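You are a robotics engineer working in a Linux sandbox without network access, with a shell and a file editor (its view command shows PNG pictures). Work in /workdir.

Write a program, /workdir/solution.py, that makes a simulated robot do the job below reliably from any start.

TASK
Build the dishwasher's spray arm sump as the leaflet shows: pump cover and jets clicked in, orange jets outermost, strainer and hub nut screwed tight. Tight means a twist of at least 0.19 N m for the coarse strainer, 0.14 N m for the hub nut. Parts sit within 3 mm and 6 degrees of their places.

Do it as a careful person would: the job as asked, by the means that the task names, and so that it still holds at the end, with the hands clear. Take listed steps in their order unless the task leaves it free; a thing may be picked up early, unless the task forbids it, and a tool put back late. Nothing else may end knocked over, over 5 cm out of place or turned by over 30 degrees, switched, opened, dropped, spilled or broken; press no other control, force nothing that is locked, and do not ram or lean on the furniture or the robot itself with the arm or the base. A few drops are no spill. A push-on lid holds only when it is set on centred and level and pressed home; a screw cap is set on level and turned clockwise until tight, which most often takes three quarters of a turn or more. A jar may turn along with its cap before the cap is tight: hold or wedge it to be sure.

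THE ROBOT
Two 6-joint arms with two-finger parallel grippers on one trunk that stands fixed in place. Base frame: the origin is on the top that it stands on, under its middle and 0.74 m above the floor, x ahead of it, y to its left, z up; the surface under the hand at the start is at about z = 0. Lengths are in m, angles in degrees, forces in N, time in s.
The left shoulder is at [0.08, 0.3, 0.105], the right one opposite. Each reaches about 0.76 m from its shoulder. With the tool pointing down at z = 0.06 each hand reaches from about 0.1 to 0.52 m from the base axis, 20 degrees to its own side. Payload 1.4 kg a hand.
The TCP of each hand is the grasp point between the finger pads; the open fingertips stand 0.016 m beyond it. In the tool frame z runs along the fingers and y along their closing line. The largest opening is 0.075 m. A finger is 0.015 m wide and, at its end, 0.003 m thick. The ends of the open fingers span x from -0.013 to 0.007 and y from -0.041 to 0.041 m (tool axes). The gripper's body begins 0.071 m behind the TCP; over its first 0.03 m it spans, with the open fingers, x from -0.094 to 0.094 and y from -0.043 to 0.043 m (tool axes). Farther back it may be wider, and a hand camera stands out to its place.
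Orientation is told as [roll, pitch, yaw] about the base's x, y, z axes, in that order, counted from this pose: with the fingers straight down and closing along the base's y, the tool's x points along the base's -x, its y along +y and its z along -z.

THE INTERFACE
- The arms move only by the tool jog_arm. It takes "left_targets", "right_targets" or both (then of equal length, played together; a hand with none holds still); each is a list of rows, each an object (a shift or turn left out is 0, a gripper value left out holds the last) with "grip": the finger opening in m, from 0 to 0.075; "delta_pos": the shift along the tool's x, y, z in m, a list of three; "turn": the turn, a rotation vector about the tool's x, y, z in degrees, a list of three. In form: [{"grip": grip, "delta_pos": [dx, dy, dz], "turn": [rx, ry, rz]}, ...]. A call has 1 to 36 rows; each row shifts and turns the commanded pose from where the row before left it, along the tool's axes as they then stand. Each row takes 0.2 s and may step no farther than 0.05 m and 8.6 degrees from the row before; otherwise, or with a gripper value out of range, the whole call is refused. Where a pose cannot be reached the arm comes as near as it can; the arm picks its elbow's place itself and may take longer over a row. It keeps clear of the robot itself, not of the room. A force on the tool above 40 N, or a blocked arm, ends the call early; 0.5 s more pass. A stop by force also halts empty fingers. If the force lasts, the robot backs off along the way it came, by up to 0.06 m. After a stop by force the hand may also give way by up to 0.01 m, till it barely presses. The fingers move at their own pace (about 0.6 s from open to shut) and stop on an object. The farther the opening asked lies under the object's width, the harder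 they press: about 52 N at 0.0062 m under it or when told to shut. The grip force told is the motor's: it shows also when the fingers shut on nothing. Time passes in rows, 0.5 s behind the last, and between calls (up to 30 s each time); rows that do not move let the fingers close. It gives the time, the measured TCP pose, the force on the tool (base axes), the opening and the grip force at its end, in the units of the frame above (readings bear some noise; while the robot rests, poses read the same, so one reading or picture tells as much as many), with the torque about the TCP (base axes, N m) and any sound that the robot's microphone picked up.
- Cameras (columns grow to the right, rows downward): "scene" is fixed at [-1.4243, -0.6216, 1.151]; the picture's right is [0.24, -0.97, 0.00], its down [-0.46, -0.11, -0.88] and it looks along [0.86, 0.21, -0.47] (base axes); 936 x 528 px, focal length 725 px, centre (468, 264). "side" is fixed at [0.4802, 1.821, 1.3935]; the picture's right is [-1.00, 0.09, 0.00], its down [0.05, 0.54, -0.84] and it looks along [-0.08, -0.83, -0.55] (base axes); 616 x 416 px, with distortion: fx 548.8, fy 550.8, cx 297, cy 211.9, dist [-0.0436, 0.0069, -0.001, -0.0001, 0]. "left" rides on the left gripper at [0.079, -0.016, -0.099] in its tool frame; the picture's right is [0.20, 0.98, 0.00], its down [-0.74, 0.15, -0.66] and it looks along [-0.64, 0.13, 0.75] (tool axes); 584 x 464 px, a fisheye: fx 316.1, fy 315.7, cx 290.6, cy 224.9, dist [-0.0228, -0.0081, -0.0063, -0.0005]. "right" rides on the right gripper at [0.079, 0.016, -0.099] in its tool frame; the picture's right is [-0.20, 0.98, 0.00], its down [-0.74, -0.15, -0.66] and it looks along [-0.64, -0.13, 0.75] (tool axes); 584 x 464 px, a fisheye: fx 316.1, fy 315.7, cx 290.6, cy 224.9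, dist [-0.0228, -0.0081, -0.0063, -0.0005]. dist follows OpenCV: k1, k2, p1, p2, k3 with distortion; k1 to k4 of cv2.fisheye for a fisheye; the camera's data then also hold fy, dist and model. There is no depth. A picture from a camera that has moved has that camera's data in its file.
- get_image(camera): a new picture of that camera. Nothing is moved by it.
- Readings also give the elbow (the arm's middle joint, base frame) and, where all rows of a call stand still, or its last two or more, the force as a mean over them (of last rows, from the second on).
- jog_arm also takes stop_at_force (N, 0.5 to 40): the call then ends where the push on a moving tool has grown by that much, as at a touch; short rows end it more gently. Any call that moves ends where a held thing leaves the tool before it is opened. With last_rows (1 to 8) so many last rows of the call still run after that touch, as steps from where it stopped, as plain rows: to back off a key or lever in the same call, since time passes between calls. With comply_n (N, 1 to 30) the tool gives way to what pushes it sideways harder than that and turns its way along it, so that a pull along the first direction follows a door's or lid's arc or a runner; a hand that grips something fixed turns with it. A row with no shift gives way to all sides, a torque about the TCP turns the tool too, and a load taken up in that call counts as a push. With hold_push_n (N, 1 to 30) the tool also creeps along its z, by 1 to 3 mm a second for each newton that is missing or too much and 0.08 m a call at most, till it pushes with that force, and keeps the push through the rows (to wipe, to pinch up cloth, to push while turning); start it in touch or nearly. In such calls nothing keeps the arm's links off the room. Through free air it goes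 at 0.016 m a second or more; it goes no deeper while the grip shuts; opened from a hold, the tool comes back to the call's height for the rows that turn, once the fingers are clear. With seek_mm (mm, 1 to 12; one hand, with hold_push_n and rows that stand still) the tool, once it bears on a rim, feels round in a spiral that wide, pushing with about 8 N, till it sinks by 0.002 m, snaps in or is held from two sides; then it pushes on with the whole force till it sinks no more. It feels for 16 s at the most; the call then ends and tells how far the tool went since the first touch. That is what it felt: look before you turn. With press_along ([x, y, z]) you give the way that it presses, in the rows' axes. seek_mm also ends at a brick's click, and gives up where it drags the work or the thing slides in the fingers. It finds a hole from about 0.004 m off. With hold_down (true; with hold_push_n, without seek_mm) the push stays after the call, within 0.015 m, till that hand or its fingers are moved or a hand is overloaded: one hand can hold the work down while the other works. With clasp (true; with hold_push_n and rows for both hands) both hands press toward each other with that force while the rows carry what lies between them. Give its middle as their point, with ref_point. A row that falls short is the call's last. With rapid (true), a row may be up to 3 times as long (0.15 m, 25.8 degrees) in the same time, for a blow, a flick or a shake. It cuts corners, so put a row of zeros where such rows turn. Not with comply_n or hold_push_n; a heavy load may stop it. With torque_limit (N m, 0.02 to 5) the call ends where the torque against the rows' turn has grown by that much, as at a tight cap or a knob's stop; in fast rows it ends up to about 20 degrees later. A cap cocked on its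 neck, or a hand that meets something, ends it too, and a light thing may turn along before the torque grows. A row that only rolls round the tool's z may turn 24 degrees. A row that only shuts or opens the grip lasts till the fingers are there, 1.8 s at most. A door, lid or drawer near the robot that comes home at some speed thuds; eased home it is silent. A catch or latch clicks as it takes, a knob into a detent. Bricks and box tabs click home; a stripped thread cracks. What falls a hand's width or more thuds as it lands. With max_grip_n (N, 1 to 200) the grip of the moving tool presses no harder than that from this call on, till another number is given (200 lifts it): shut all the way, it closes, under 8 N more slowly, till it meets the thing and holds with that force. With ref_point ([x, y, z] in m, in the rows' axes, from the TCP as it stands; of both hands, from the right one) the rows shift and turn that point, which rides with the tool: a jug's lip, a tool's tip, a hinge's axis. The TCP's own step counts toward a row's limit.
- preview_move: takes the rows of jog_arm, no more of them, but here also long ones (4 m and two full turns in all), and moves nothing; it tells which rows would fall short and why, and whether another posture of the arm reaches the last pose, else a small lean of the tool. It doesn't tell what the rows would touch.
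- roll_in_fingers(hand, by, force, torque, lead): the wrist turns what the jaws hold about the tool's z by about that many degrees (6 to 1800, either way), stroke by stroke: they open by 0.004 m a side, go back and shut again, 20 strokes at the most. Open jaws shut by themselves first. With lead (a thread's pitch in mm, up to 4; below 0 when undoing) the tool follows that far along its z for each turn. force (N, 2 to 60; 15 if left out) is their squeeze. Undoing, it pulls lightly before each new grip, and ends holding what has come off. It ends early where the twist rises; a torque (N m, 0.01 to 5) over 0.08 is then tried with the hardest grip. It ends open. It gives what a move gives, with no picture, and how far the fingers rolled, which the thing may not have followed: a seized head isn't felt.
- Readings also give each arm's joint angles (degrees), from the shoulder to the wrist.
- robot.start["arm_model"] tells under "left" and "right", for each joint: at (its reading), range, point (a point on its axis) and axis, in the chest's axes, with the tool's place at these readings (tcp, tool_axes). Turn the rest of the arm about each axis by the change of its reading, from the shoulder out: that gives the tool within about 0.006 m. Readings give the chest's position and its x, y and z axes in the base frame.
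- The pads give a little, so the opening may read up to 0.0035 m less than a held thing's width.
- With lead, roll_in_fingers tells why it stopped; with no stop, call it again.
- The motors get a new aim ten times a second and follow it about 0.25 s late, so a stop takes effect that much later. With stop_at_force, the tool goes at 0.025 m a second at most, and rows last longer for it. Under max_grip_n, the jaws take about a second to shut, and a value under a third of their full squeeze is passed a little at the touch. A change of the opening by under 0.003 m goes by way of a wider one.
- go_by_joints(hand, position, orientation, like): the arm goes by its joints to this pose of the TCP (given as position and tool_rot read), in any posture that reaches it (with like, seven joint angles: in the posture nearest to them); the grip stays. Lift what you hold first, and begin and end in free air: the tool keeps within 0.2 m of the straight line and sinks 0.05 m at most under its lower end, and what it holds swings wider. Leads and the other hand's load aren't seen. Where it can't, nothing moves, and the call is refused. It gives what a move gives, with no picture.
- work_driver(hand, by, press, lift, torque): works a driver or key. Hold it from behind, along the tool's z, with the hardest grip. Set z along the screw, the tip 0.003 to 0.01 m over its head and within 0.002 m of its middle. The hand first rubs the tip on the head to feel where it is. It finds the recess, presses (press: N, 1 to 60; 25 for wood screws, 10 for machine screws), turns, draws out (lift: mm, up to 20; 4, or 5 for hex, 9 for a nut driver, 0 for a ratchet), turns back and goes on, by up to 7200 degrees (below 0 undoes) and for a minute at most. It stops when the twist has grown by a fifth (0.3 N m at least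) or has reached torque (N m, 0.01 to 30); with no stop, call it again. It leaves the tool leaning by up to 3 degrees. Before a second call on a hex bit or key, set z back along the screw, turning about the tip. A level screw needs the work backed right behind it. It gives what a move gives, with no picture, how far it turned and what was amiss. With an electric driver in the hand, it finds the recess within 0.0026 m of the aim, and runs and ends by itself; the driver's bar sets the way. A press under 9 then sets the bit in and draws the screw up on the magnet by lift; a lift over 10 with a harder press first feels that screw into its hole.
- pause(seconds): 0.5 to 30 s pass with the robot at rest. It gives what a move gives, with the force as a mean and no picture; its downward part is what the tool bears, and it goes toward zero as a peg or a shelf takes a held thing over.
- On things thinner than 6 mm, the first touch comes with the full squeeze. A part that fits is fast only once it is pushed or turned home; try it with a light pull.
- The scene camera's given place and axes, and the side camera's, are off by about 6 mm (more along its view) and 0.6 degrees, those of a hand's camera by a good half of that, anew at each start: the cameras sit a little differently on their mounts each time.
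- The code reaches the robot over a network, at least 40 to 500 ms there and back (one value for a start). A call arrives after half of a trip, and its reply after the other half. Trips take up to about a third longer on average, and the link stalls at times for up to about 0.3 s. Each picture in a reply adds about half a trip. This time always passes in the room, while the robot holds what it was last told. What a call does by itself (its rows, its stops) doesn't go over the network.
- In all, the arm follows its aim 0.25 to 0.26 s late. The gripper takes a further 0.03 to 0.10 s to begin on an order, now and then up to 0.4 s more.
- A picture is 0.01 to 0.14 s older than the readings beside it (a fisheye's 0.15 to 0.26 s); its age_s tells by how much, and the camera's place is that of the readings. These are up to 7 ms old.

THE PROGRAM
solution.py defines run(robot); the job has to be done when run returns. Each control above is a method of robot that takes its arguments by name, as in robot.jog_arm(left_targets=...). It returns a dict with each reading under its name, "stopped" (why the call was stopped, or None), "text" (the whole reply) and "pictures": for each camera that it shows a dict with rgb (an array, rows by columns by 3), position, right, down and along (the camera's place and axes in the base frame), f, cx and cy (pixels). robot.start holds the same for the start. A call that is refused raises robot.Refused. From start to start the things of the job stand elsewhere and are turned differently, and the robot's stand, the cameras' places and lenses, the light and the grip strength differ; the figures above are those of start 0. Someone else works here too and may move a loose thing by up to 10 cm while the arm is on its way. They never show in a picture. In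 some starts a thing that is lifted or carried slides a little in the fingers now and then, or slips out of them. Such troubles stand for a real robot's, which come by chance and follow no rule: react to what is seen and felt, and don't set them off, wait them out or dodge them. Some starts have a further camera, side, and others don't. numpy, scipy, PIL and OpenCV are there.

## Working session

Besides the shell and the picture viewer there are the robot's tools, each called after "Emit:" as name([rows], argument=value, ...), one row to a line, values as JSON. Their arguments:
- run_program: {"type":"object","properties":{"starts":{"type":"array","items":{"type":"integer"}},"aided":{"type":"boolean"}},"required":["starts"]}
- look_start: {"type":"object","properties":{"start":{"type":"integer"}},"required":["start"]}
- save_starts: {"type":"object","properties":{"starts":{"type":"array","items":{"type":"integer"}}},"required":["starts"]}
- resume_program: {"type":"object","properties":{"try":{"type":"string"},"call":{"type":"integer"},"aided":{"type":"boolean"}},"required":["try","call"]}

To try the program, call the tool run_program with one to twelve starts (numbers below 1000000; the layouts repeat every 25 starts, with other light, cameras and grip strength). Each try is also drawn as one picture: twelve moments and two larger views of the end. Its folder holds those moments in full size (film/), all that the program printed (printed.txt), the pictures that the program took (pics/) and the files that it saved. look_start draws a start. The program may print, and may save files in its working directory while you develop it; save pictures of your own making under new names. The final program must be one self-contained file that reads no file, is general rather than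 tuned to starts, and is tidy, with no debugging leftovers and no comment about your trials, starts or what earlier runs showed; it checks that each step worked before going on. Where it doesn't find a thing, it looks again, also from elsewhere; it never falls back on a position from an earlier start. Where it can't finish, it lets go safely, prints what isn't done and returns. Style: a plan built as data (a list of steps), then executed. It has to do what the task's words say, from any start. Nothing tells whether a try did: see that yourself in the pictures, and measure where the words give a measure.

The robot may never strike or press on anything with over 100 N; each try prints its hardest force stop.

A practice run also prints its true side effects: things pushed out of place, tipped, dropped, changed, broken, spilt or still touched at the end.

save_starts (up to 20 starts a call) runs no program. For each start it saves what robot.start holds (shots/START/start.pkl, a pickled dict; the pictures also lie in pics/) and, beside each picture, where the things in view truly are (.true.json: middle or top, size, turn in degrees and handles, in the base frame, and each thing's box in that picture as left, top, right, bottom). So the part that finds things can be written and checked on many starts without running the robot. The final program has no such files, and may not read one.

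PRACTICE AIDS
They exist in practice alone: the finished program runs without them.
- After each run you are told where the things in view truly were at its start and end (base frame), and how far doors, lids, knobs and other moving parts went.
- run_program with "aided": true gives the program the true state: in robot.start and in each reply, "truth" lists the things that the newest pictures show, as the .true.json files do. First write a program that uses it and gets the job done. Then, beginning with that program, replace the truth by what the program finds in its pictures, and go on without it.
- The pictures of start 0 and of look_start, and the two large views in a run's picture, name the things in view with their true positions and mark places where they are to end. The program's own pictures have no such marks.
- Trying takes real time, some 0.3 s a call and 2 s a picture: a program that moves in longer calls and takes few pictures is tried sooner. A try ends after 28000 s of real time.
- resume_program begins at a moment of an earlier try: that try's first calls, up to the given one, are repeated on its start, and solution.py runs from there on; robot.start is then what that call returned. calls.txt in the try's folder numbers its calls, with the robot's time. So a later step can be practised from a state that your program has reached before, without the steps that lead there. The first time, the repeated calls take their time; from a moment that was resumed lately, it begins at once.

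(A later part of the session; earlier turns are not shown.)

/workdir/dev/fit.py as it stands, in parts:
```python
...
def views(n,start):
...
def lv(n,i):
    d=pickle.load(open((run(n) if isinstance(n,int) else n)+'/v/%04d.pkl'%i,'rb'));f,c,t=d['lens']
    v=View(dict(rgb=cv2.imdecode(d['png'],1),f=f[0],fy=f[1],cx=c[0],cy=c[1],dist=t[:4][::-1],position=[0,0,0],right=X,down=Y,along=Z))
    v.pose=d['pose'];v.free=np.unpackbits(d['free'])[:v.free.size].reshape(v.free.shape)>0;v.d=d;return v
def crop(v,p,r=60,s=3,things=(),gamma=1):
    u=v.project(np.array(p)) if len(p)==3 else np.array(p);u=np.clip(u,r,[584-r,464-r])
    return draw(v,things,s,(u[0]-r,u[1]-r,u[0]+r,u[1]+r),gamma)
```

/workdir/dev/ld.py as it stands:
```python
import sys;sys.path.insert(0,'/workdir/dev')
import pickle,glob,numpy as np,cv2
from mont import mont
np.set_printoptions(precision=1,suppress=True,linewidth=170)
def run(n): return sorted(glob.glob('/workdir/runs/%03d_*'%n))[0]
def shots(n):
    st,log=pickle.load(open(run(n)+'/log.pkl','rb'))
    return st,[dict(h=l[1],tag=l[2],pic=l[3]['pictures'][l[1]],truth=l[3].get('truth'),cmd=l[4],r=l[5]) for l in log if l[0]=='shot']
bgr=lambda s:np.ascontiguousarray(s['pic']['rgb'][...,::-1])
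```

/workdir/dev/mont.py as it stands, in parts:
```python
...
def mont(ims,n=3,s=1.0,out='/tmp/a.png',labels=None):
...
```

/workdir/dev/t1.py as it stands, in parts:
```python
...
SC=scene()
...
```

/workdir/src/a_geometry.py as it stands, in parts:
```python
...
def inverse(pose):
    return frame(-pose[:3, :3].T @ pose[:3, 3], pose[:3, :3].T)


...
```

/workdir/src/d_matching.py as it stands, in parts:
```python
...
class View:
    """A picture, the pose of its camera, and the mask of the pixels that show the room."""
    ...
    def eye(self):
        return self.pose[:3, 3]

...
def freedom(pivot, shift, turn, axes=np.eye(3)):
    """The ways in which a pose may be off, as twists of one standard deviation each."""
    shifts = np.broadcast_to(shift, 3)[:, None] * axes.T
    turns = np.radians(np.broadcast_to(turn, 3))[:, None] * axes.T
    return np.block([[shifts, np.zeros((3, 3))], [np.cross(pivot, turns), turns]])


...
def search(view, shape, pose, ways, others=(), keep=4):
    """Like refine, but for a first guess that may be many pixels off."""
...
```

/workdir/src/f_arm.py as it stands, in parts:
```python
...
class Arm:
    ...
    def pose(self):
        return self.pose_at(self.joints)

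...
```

View /tmp/a.png

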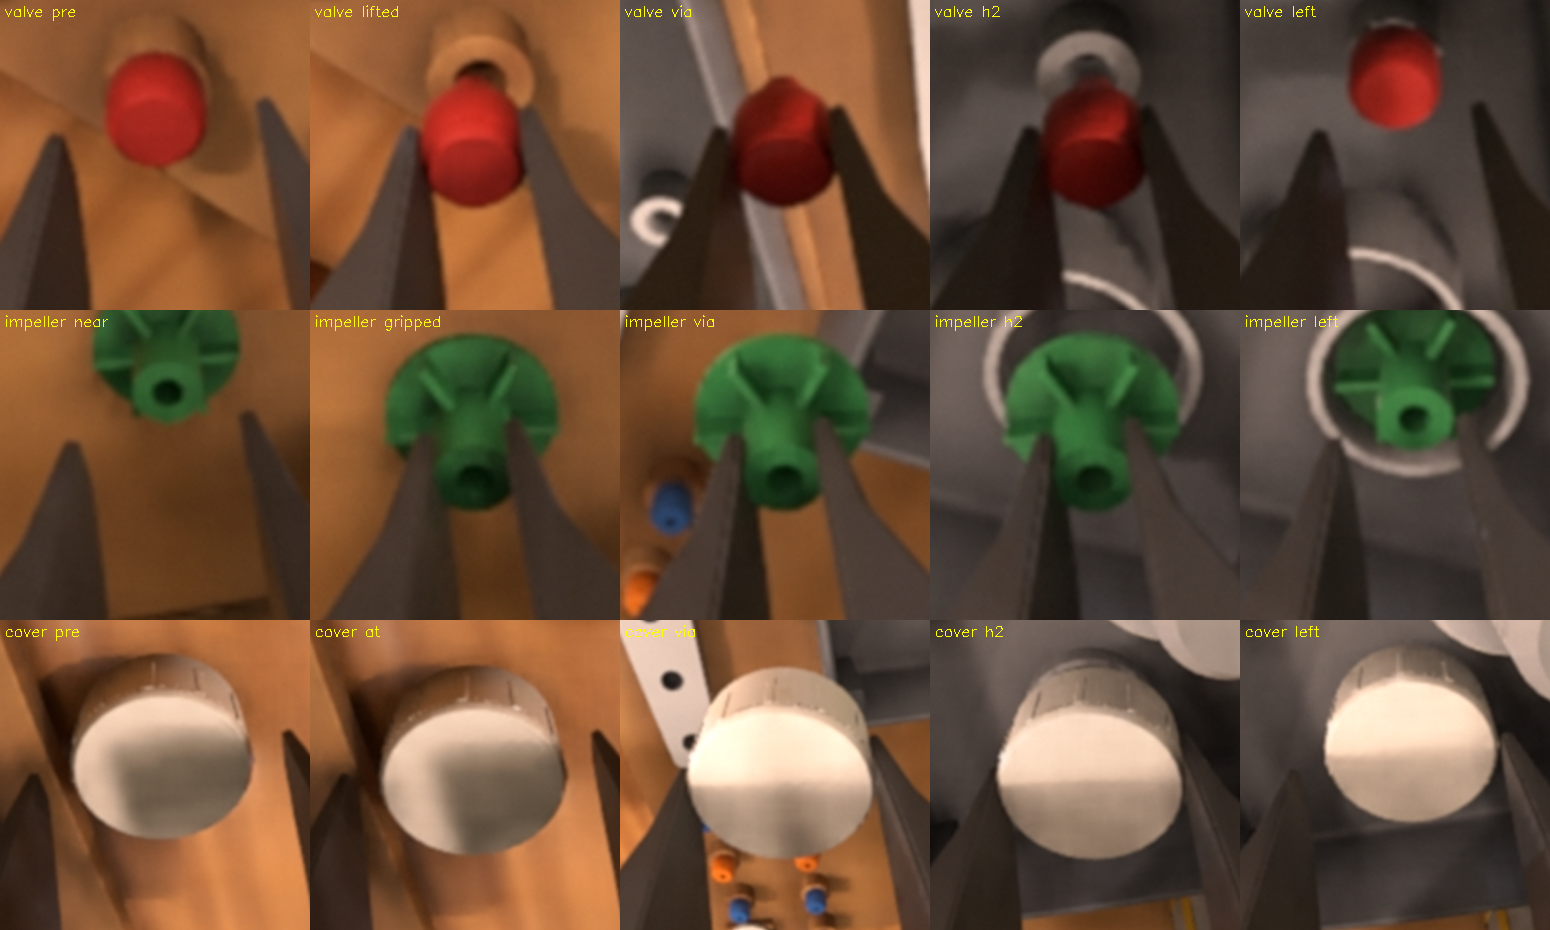

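```bash
cd /workdir/dev; cat > loc5.py <<'EOF'
from fit import *
from t1 import SC
S=views(5,9)
for i,s in enumerate(S):
    if s['tag'][0]=='j' and i%6: s['sup']=0;continue
    v=s['view'];m=search(v,SC,np.eye(4),freedom(v.eye,.007,2.),keep=3);s['sup']=m.count;s['raw']=v.pose.copy();v.pose=inverse(m.pose)@v.pose
pickle.dump([dict(view=s['view'],sup=s['sup'],h=s['h'],raw=s.get('raw')) for s in S],open('/tmp/loc5.pkl','wb'))
EOF
python3 loc5.py; python3 - <<'EOF'
from fit import *
S=pickle.load(open('/tmp/loc5.pkl','rb'));print([(i,int(s['sup'])) for i,s in enumerate(S) if s['sup']])
c=lambda v,p,r:cv2.resize(crop(v,p,r,4,gamma=.6),(310,310),interpolation=cv2.INTER_AREA)
s1=pickle.load(open('../shots/1/start.pkl','rb'));s13=pickle.load(open('../shots/17/start.pkl','rb'))
ims=[c(S[0]['view'],(.187,-.449,.03),90),c(S[48]['view'],(.187,-.449,.03),55),c(S[49]['view'],(.481,-.36,.05),70),c(lv(7,65),(.481,-.36,.05),75),c(lv(7,65),(.492,-.608,.026),45),
c(S[49]['view'],(.425,-.548,.011),30),c(View(s13['pictures']['right']),(495,115),35),c(S[55]['view'],(.39,.16,.04),60),c(S[56]['view'],(.39,.16,.04),75),c(lv(7,131),(.273,-.17,.03),70)]
mont(ims,5)
EOF
```

```text
[(0, 471), (1, 387), (2, 127), (3, 122), (4, 129), (5, 136), (6, 148), (7, 696), (12, 671), (18, 692), (24, 692), (30, 670), (36, 691), (42, 680), (44, 596), (45, 646), (46, 402), (47, 282), (48, 177), (49, 152), (50, 619), (51, 524), (52, 481), (53, 79), (54, 82), (55, 112), (56, 46), (57, 72), (58, 306), (59, 450), (60, 447), (61, 433), (62, 97), (63, 108), (64, 138), (65, 169), (66, 181)]
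```

View /tmp/a.png

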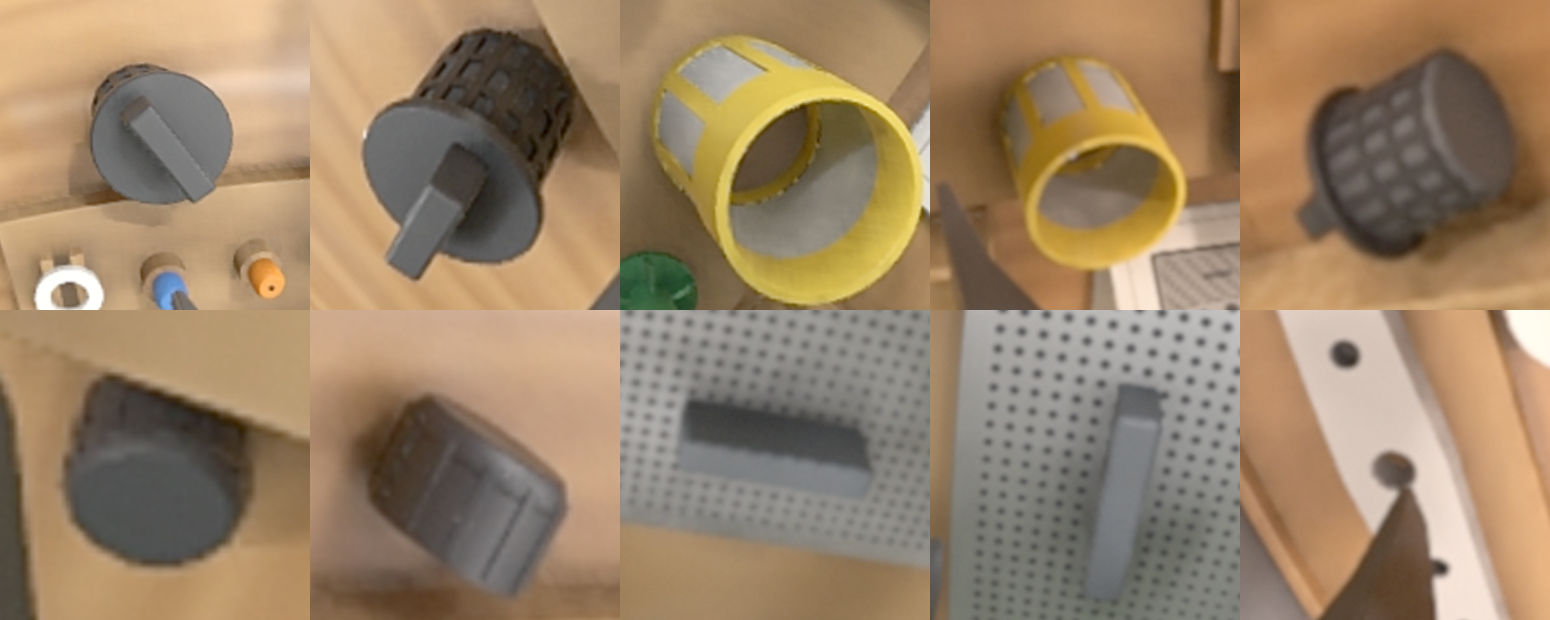

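```bash
cd /workdir; ls -la . src dev runs; wc -l src/* dev/*.py
```

```text
.:
total 40
drwxr-xr-x  8 agent agent 4096 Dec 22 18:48 .
drwxr-xr-x 22 root  root  4096 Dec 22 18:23 ..
drwxr-xr-x  3 agent agent 4096 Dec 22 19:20 dev
drwxr-xr-x  2 agent agent 4096 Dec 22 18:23 pics
drwxr-xr-x  7 agent agent 4096 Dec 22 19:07 runs
drwxr-xr-x 26 agent agent 4096 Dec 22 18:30 shots
-rw-r--r--  1 agent agent   62 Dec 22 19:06 solution.py
drwxr-xr-x  3 agent agent 4096 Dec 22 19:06 src
drwxr-xr-x  3 agent agent 4096 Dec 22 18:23 start0

dev:
total 80
drwxr-xr-x 3 agent agent 4096 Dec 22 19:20 .
drwxr-xr-x 8 agent agent 4096 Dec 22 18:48 ..
drwxr-xr-x 2 agent agent 4096 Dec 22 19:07 __pycache__
-rw-r--r-- 1 agent agent 1616 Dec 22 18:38 ba0.pkl
-rw-r--r-- 1 agent agent 4020 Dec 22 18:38 ba0.py
-rw-r--r-- 1 agent agent 2215 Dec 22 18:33 base.py
-rw-r--r-- 1 agent agent 1642 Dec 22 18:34 cam.py
-rw-r--r-- 1 agent agent  957 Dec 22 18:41 expl.py
-rw-r--r-- 1 agent agent 1143 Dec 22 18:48 fing0.py
-rw-r--r-- 1 agent agent 2021 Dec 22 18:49 fing1.py
-rw-r--r-- 1 agent agent 4601 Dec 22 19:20 fit.py
-rw-r--r-- 1 agent agent  859 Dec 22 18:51 kin1.py
-rw-r--r-- 1 agent agent 1871 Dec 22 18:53 kin2.py
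-rw-r--r-- 1 agent agent  654 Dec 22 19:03 kin3.py
-rw-r--r-- 1 agent agent  491 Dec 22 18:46 ld.py
-rw-r--r-- 1 agent agent  381 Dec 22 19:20 loc5.py
-rw-r--r-- 1 agent agent  723 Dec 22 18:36 mont.py
-rw-r--r-- 1 agent agent 3236 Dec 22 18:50 sump1.py
-rw-r--r-- 1 agent agent 3422 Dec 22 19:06 t1.py

runs:
total 28
drwxr-xr-x 7 agent agent 4096 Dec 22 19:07 .
drwxr-xr-x 8 agent agent 4096 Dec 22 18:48 ..
drwxr-xr-x 3 agent agent 4096 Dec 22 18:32 003_start1
drwxr-xr-x 4 agent agent 4096 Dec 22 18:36 004_start1
drwxr-xr-x 4 agent agent 4096 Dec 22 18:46 005_start9
drwxr-xr-x 4 agent agent 4096 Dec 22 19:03 006_start2
drwxr-xr-x 5 agent agent 4096 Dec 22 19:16 007_start1

src:
total 64
drwxr-xr-x 3 agent agent  4096 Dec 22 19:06 .
drwxr-xr-x 8 agent agent  4096 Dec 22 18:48 ..
drwxr-xr-x 2 agent agent  4096 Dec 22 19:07 __pycache__
-rw-r--r-- 1 agent agent  2405 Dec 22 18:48 a_geometry.py
-rw-r--r-- 1 agent agent  8133 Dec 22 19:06 b_shapes.py
-rw-r--r-- 1 agent agent  2567 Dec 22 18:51 c_gripper.py
-rw-r--r-- 1 agent agent 10316 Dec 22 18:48 d_matching.py
-rw-r--r-- 1 agent agent  1082 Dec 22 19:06 devlog.py
-rw-r--r-- 1 agent agent  3226 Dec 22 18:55 e_chain.py
-rw-r--r-- 1 agent agent 10468 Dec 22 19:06 f_arm.py
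-rw-r--r-- 1 agent agent  1833 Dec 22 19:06 g_parts.py
      0 src/__pycache__
     87 src/a_geometry.py
    164 src/b_shapes.py
     58 src/c_gripper.py
    210 src/d_matching.py
     21 src/devlog.py
     70 src/e_chain.py
    224 src/f_arm.py
     38 src/g_parts.py
     38 dev/ba0.py
     48 dev/base.py
     31 dev/cam.py
     18 dev/expl.py
     19 dev/fing0.py
     32 dev/fing1.py
     79 dev/fit.py
     15 dev/kin1.py
     29 dev/kin2.py
     14 dev/kin3.py
      9 dev/ld.py
      7 dev/loc5.py
     12 dev/mont.py
     49 dev/sump1.py
     61 dev/t1.py
   1333 totalwc: src/__pycache__: Is a directory
```

```bash
cd /workdir; cat src/a_geometry.py src/b_shapes.py src/c_gripper.py
```

```text
"""Builds the dishwasher's spray arm sump as the leaflet shows.

The hand cameras do all the measuring. Each picture is matched with edge models of the sump, its
board and the parts; that tells where the hand truly is, how a part sits in the fingers and how far
it is from its seat. Poses are 4 x 4 matrices, lengths are in m, the models' own sizes in mm.
"""
from collections import namedtuple
from dataclasses import dataclass, field

import cv2
import numpy as np
from scipy.spatial.transform import Rotation

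MM = 0.001
X, Y, Z = np.eye(3)


# ---------------------------------------------------------------- geometry

def unit(v):
    v = np.asarray(v, float)
    return v / (np.linalg.norm(v, axis=-1, keepdims=True) + 1e-12)


def spin(rotvec):
    """Rotation matrix of a rotation vector in degrees."""
    return cv2.Rodrigues(np.radians(np.asarray(rotvec, float)))[0]


def spin_of(matrix):
    """Rotation vector in degrees of a rotation matrix."""
    return Rotation.from_matrix(matrix[:3, :3]).as_rotvec(degrees=True)


def frame(position=(0, 0, 0), rotation=np.eye(3)):
    pose = np.eye(4)
    pose[:3, :3], pose[:3, 3] = rotation, position
    return pose


def inverse(pose):
    return frame(-pose[:3, :3].T @ pose[:3, 3], pose[:3, :3].T)


def carry(pose, points):
    return np.asarray(points, float) @ pose[:3, :3].T + pose[:3, 3]


def shifted(pose, by):
    return frame(by) @ pose


def turn_about(pivot, rotvec):
    rotation = spin(rotvec)
    return frame(pivot - rotation @ pivot, rotation)


def angle_between(a, b):
    return np.degrees(np.arccos(np.clip(unit(a) @ unit(b), -1, 1)))


def swing(a, b):
    """The shortest rotation vector that takes direction a to direction b."""
    return unit(np.cross(a, b)) * angle_between(a, b)


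def heading(degrees):
    return np.array([np.cos(np.radians(degrees)), np.sin(np.radians(degrees)), 0])


def bearing(v):
    return np.degrees(np.arctan2(v[1], v[0]))


def wrap(degrees, period=360):
    return (degrees + period / 2) % period - period / 2


def between(a, b, share):
    """The pose that lies this share of the way from a to b."""
    rotation = spin(share * spin_of(b @ inverse(a))) @ a[:3, :3]
    return frame(a[:3, 3] + share * (b[:3, 3] - a[:3, 3]), rotation)


def gap(a, b):
    """Distance and angle between two poses."""
    return np.linalg.norm(a[:3, 3] - b[:3, 3]), np.linalg.norm(spin_of(b @ inverse(a)))
from a_geometry import *  # DEV


# ---------------------------------------------------------------- edge models

# A paint tells how a surface stands out from what lies behind it, as weights on the logarithms
# of brightness, red over green and green over blue.
LIGHT, DARK = (1, 0, 0), (-1, 0, 0)
WHITE, BLACK, GREY = (0.8, -0.5, -0.5), (-0.8, -0.4, -0.4), (-0.15, -0.8, -0.8)
RED, GREEN, BLUE = (0, 1, -0.2), (0, -0.8, 0.1), (0, -0.5, -0.5)
YELLOW, ORANGE = (0.1, -0.3, 0.8), (0.1, 0.7, 0.7)
EITHER = (0, 0, 0)

Edges = namedtuple("Edges", "point tangent outward paint")


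def join(groups):
    return Edges(*(np.concatenate(column) for column in zip(*groups)))


class Shape:
    """A rigid thing as a camera sees it: sharp edges, round outlines, and solids that hide them."""

    def __init__(self):
        self.sharp = np.zeros((0, 6, 3))
        self.cones, self.tubes, self.boxes = [], [], []

    def add_edge(self, point, tangent, face, other_face, paint, crease):
        """Edge points between two faces. Where both faces show, the crease's paint counts."""
        crease = (np.nan,) * 3 if crease is None else crease
        columns = np.broadcast_arrays(point * MM, tangent, face, other_face, paint, crease)
        self.sharp = np.concatenate([self.sharp, np.stack(columns, axis=1)])

    def circle(self, radius, z, paint, at=(0, 0), faces=((0, 1), (1, 0)), crease=LIGHT):
        """A round edge; its two faces are given by their normals as (radial, upward)."""
        count = int(np.clip(2.6 * radius, 16, 64))
        ring = np.array([heading(a) for a in np.arange(count) * 360 / count])
        normals = [unit(ring * radial + Z * upward) for radial, upward in faces]
        self.add_edge(ring * radius + [*at, z], np.cross(Z, ring), *normals, paint, crease)
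        return self

    def lathe(self, profile, paint, at=(0, 0), bore=0, crease=None):
        """A turned body, by the (radius, z) corners of its outside from the bottom up."""
        corners = np.array([(0, profile[0][1]), *profile, (0, profile[-1][1])], float)
        normals = unit(np.diff(corners, axis=0)[:, ::-1] * [1, -1])
        for (radius, z), below, above in zip(profile, normals, normals[1:]):
            if below[0] * above[1] - below[1] * above[0] > 0.01:
                self.circle(radius, z, paint, at, (above, below), crease)
        for (r0, z0), (r1, z1) in zip(profile, profile[1:]):
            if z1 > z0:
                self.cones.append((np.array([*at, r0, z0, r1, z1]) * MM, paint))
                self.tubes.append(np.array([*at, bore, min(r0, r1), z0, z1]) * MM)
        return self

    def hole(self, radius, z, at=(0, 0), paint=LIGHT, crease=LIGHT, up=1):
        return self.circle(radius, z, paint, at, ((0, up), (-1, 0)), crease)

    def line(self, start, end, face, other_face, paint, crease=None, step=6):
        start, end = np.array(start, float), np.array(end, float)
        count = max(2, int(np.linalg.norm(end - start) / step))
        points = start + np.outer((np.arange(count) + 0.5) / count, end - start)
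        self.add_edge(points, unit(end - start), unit(face), unit(other_face), paint, crease)
        return self

    def prism(self, outline, z0, z1, paint, crease=LIGHT, step=6, foot=True):
        """The top and bottom edges of an upright body with an anticlockwise outline."""
        for a, b in zip(outline, [*outline[1:], outline[0]]):
            side = (b[1] - a[1], a[0] - b[0], 0)
            self.line((*a, z1), (*b, z1), Z, side, paint, crease, step)
            if foot:
                self.line((*a, z0), (*b, z0), side, -Z, paint, None, step)
        return self

    def solid(self, low, high):
        self.boxes.append(np.array([low, high]) * MM)
        return self

    def edges(self, eye):
        """The edges that face an eye in the shape's own frame, hidden or not."""
        point, tangent, face, other, paint, crease = self.sharp.transpose(1, 0, 2)
        sight = unit(eye - point)
        shows, other_shows = (face * sight).sum(1) > 0, (other * sight).sum(1) > 0
        outline = shows != other_shows
        keep = outline | (shows & other_shows & ~np.isnan(crease[:, 0]))
        outward = np.where(outline[:, None], face + other, other - face)
        paint = np.where(outline[:, None], paint, crease)
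        groups = [Edges(point[keep], tangent[keep], outward[keep], paint[keep])]
        for (x, y, r0, z0, r1, z1), cone_paint in self.cones:
            offset, slope = eye - [x, y, z0], (r1 - r0) / (z1 - z0)
            cosine = (r0 + slope * offset[2]) / (np.hypot(*offset[:2]) + 1e-9)
            if abs(cosine) >= 1:
                continue
            count = max(1, int((z1 - z0) / 0.0025))
            height = (np.arange(count)[:, None] + 0.5) / count * (z1 - z0)
            for side in (-1, 1):
                out = heading(bearing(offset) + side * np.degrees(np.arccos(cosine)))
                along = Z + slope * out
                points = [x, y, z0] + r0 * out + height * along
                groups.append(Edges(*np.broadcast_arrays(points, unit(along), out, cone_paint)))
        return join(groups)

    def hides(self, points, eye, margin=-0.0004):
        """Which points have one of the solids, grown by the margin, between them and the eye."""
        sight = eye - points
        sight = np.where(np.abs(sight) < 1e-9, 1e-9, sight)
        hidden = np.zeros(len(points), bool)
        for low, high in self.boxes:
            t0, t1 = (low - margin - points) / sight, (high + margin - points) / sight
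            enter, leave = np.minimum(t0, t1).max(1), np.maximum(t0, t1).min(1)
            hidden |= np.maximum(enter, 0) < np.minimum(leave, 1)
        for x, y, bore, radius, z0, z1 in self.tubes:
            ends = (np.array([[z0 - margin], [z1 + margin]]) - points[:, 2]) / sight[:, 2]
            enter, leave = np.maximum(ends.min(0), 0), np.minimum(ends.max(0), 1)
            start, run = points[:, :2] - [x, y], sight[:, :2]
            nearest = np.clip(-(start * run).sum(1) / (run * run).sum(1), enter, leave)
            least, first, last = (np.hypot(*(start + run * t[:, None]).T)
                                  for t in (nearest, enter, leave))
            hidden |= ((enter < leave) & (least < radius + margin)
                       & (np.maximum(first, last) > bore - margin))
        return hidden

    def distance(self, points):
        """The least distance from these points to the solids; below zero inside them."""
        least = np.inf
        for low, high in self.boxes:
            out = np.maximum(low - points, points - high)
            least = min(least, depth_or_distance(out).min())
        for x, y, bore, radius, z0, z1 in self.tubes:
            off = np.hypot(points[:, 0] - x, points[:, 1] - y)
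            out = np.stack([np.maximum(off - radius, bore - off) if bore else off - radius,
                            np.maximum(z0 - points[:, 2], points[:, 2] - z1)], axis=1)
            least = min(least, depth_or_distance(out).min())
        return least


def depth_or_distance(out):
    return np.sqrt((np.maximum(out, 0) ** 2).sum(1)) + np.minimum(out.max(1), 0)


def rectangle(half_x, half_y, at=(0, 0)):
    return [(at[0] + sx * half_x, at[1] + sy * half_y)
            for sx, sy in ((-1, -1), (1, -1), (1, 1), (-1, 1))]


class Group:
    """Shapes, each at its pose, that are matched as one. Some only hide the others."""

    def __init__(self, members, screens=()):
        self.members, self.all = list(members), [*members, *screens]

    def edges(self, eye):
        groups = []
        for shape, pose in self.members:
            point, tangent, outward, paint = shape.edges(carry(inverse(pose), eye))
            turn = pose[:3, :3].T
            groups.append(Edges(carry(pose, point), tangent @ turn, outward @ turn, paint))
        return join(groups)

    def hides(self, points, eye, margin=-0.0004):
        hidden = np.zeros(len(points), bool)
        for shape, pose in self.all:
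            into, left = inverse(pose), ~hidden
            hidden[left] = shape.hides(carry(into, points[left]), carry(into, eye), margin)
        return hidden
from b_shapes import *  # DEV


# ---------------------------------------------------------------- the gripper, in the tool frame

OPEN, TIP = 0.075, 0.016
FINGER_BACK = [(5.35, 2.8, 16), (5.9, 7.3, -11.4), (6.1, 24.8, -53.5)]
FINGER_FRONT = [(5.35, 0, 16), (5.4, 3.25, -58)]
FINGER_FAR = [(-5.35, 0, 16), (-17.5, 0.1, 3), (-51.9, 2.3, -36)]
FINGER_PIECES = [
    [(5.4, 0, 16), (5.4, 2.8, 16), (-5.4, 0, 16), (-5.4, 2.8, 16), (5.9, 7.3, -11.4),
     (5.4, 1, -11.4), (-17.5, 0, 3), (-30, 1, -11.4), (-30, 7, -11.4)],
    [(5.9, 7.3, -11.4), (5.4, 1, -11.4), (-30, 1, -11.4), (-30, 7, -11.4), (6.1, 25, -53),
     (6, 25.5, -76), (5.4, 3, -76), (-74, 3.5, -60), (-74, 25, -62)],
]
PALM = [(x, y, z) for x in (-90, 9) for y in (-48, 48) for z in (-68, -104)]


def finger_points(points, side, opening):
    return (np.array(points, float) + Y * opening / MM / 2) * [1, side, 1]


def finger_shape(opening):
    shape = Shape()
    for side in (-1, 1):
        back, front, far = (finger_points(points, side, opening)
                            for points in (FINGER_BACK, FINGER_FRONT, FINGER_FAR))
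        pad, slope = (0, -side, -0.06), (-1, 0, 0.7)
        for start, end, face, other, step in (
                (back[0], back[1], X, (0, side, 0.15), 2), (back[1], back[2], X, (0, side, 0.46), 2),
                (front[0], front[1], X, pad, 2), (front[0], back[0], X, Z, 1),
                (front[0], far[0], pad, Z, 1.5), (far[0], far[1], pad, slope, 2),
                (far[1], far[2], pad, slope, 3)):
            shape.line(start, end, face, other, BLACK, None, step)
    return shape


def filled(corners, count):
    """Points along all lines between the corners of a convex piece."""
    corners = np.array(corners, float)
    first, second = np.triu_indices(len(corners), 1)
    shares = np.linspace(0, 1, count)[:, None, None]
    return (corners[first] * (1 - shares) + corners[second] * shares).reshape(-1, 3)


def gripper_pieces(opening, count=5):
    fingers = [finger_points(filled(piece, count), side, opening) * MM
               for side in (-1, 1) for piece in FINGER_PIECES]
    return fingers + [filled(PALM, count) * MM]


def cover_up(view, pieces, margin=2):
    """Takes convex pieces, given as points in the base frame, out of what the view shows."""
    covered = np.zeros(view.free.shape, np.uint8)
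    for points in pieces:
        hull = cv2.convexHull(np.rint(view.project(points)).astype(np.int32))
        cv2.fillConvexPoly(covered, hull, 1)
    view.free &= cv2.dilate(covered, np.ones((2 * margin + 1,) * 2, np.uint8)) == 0
```

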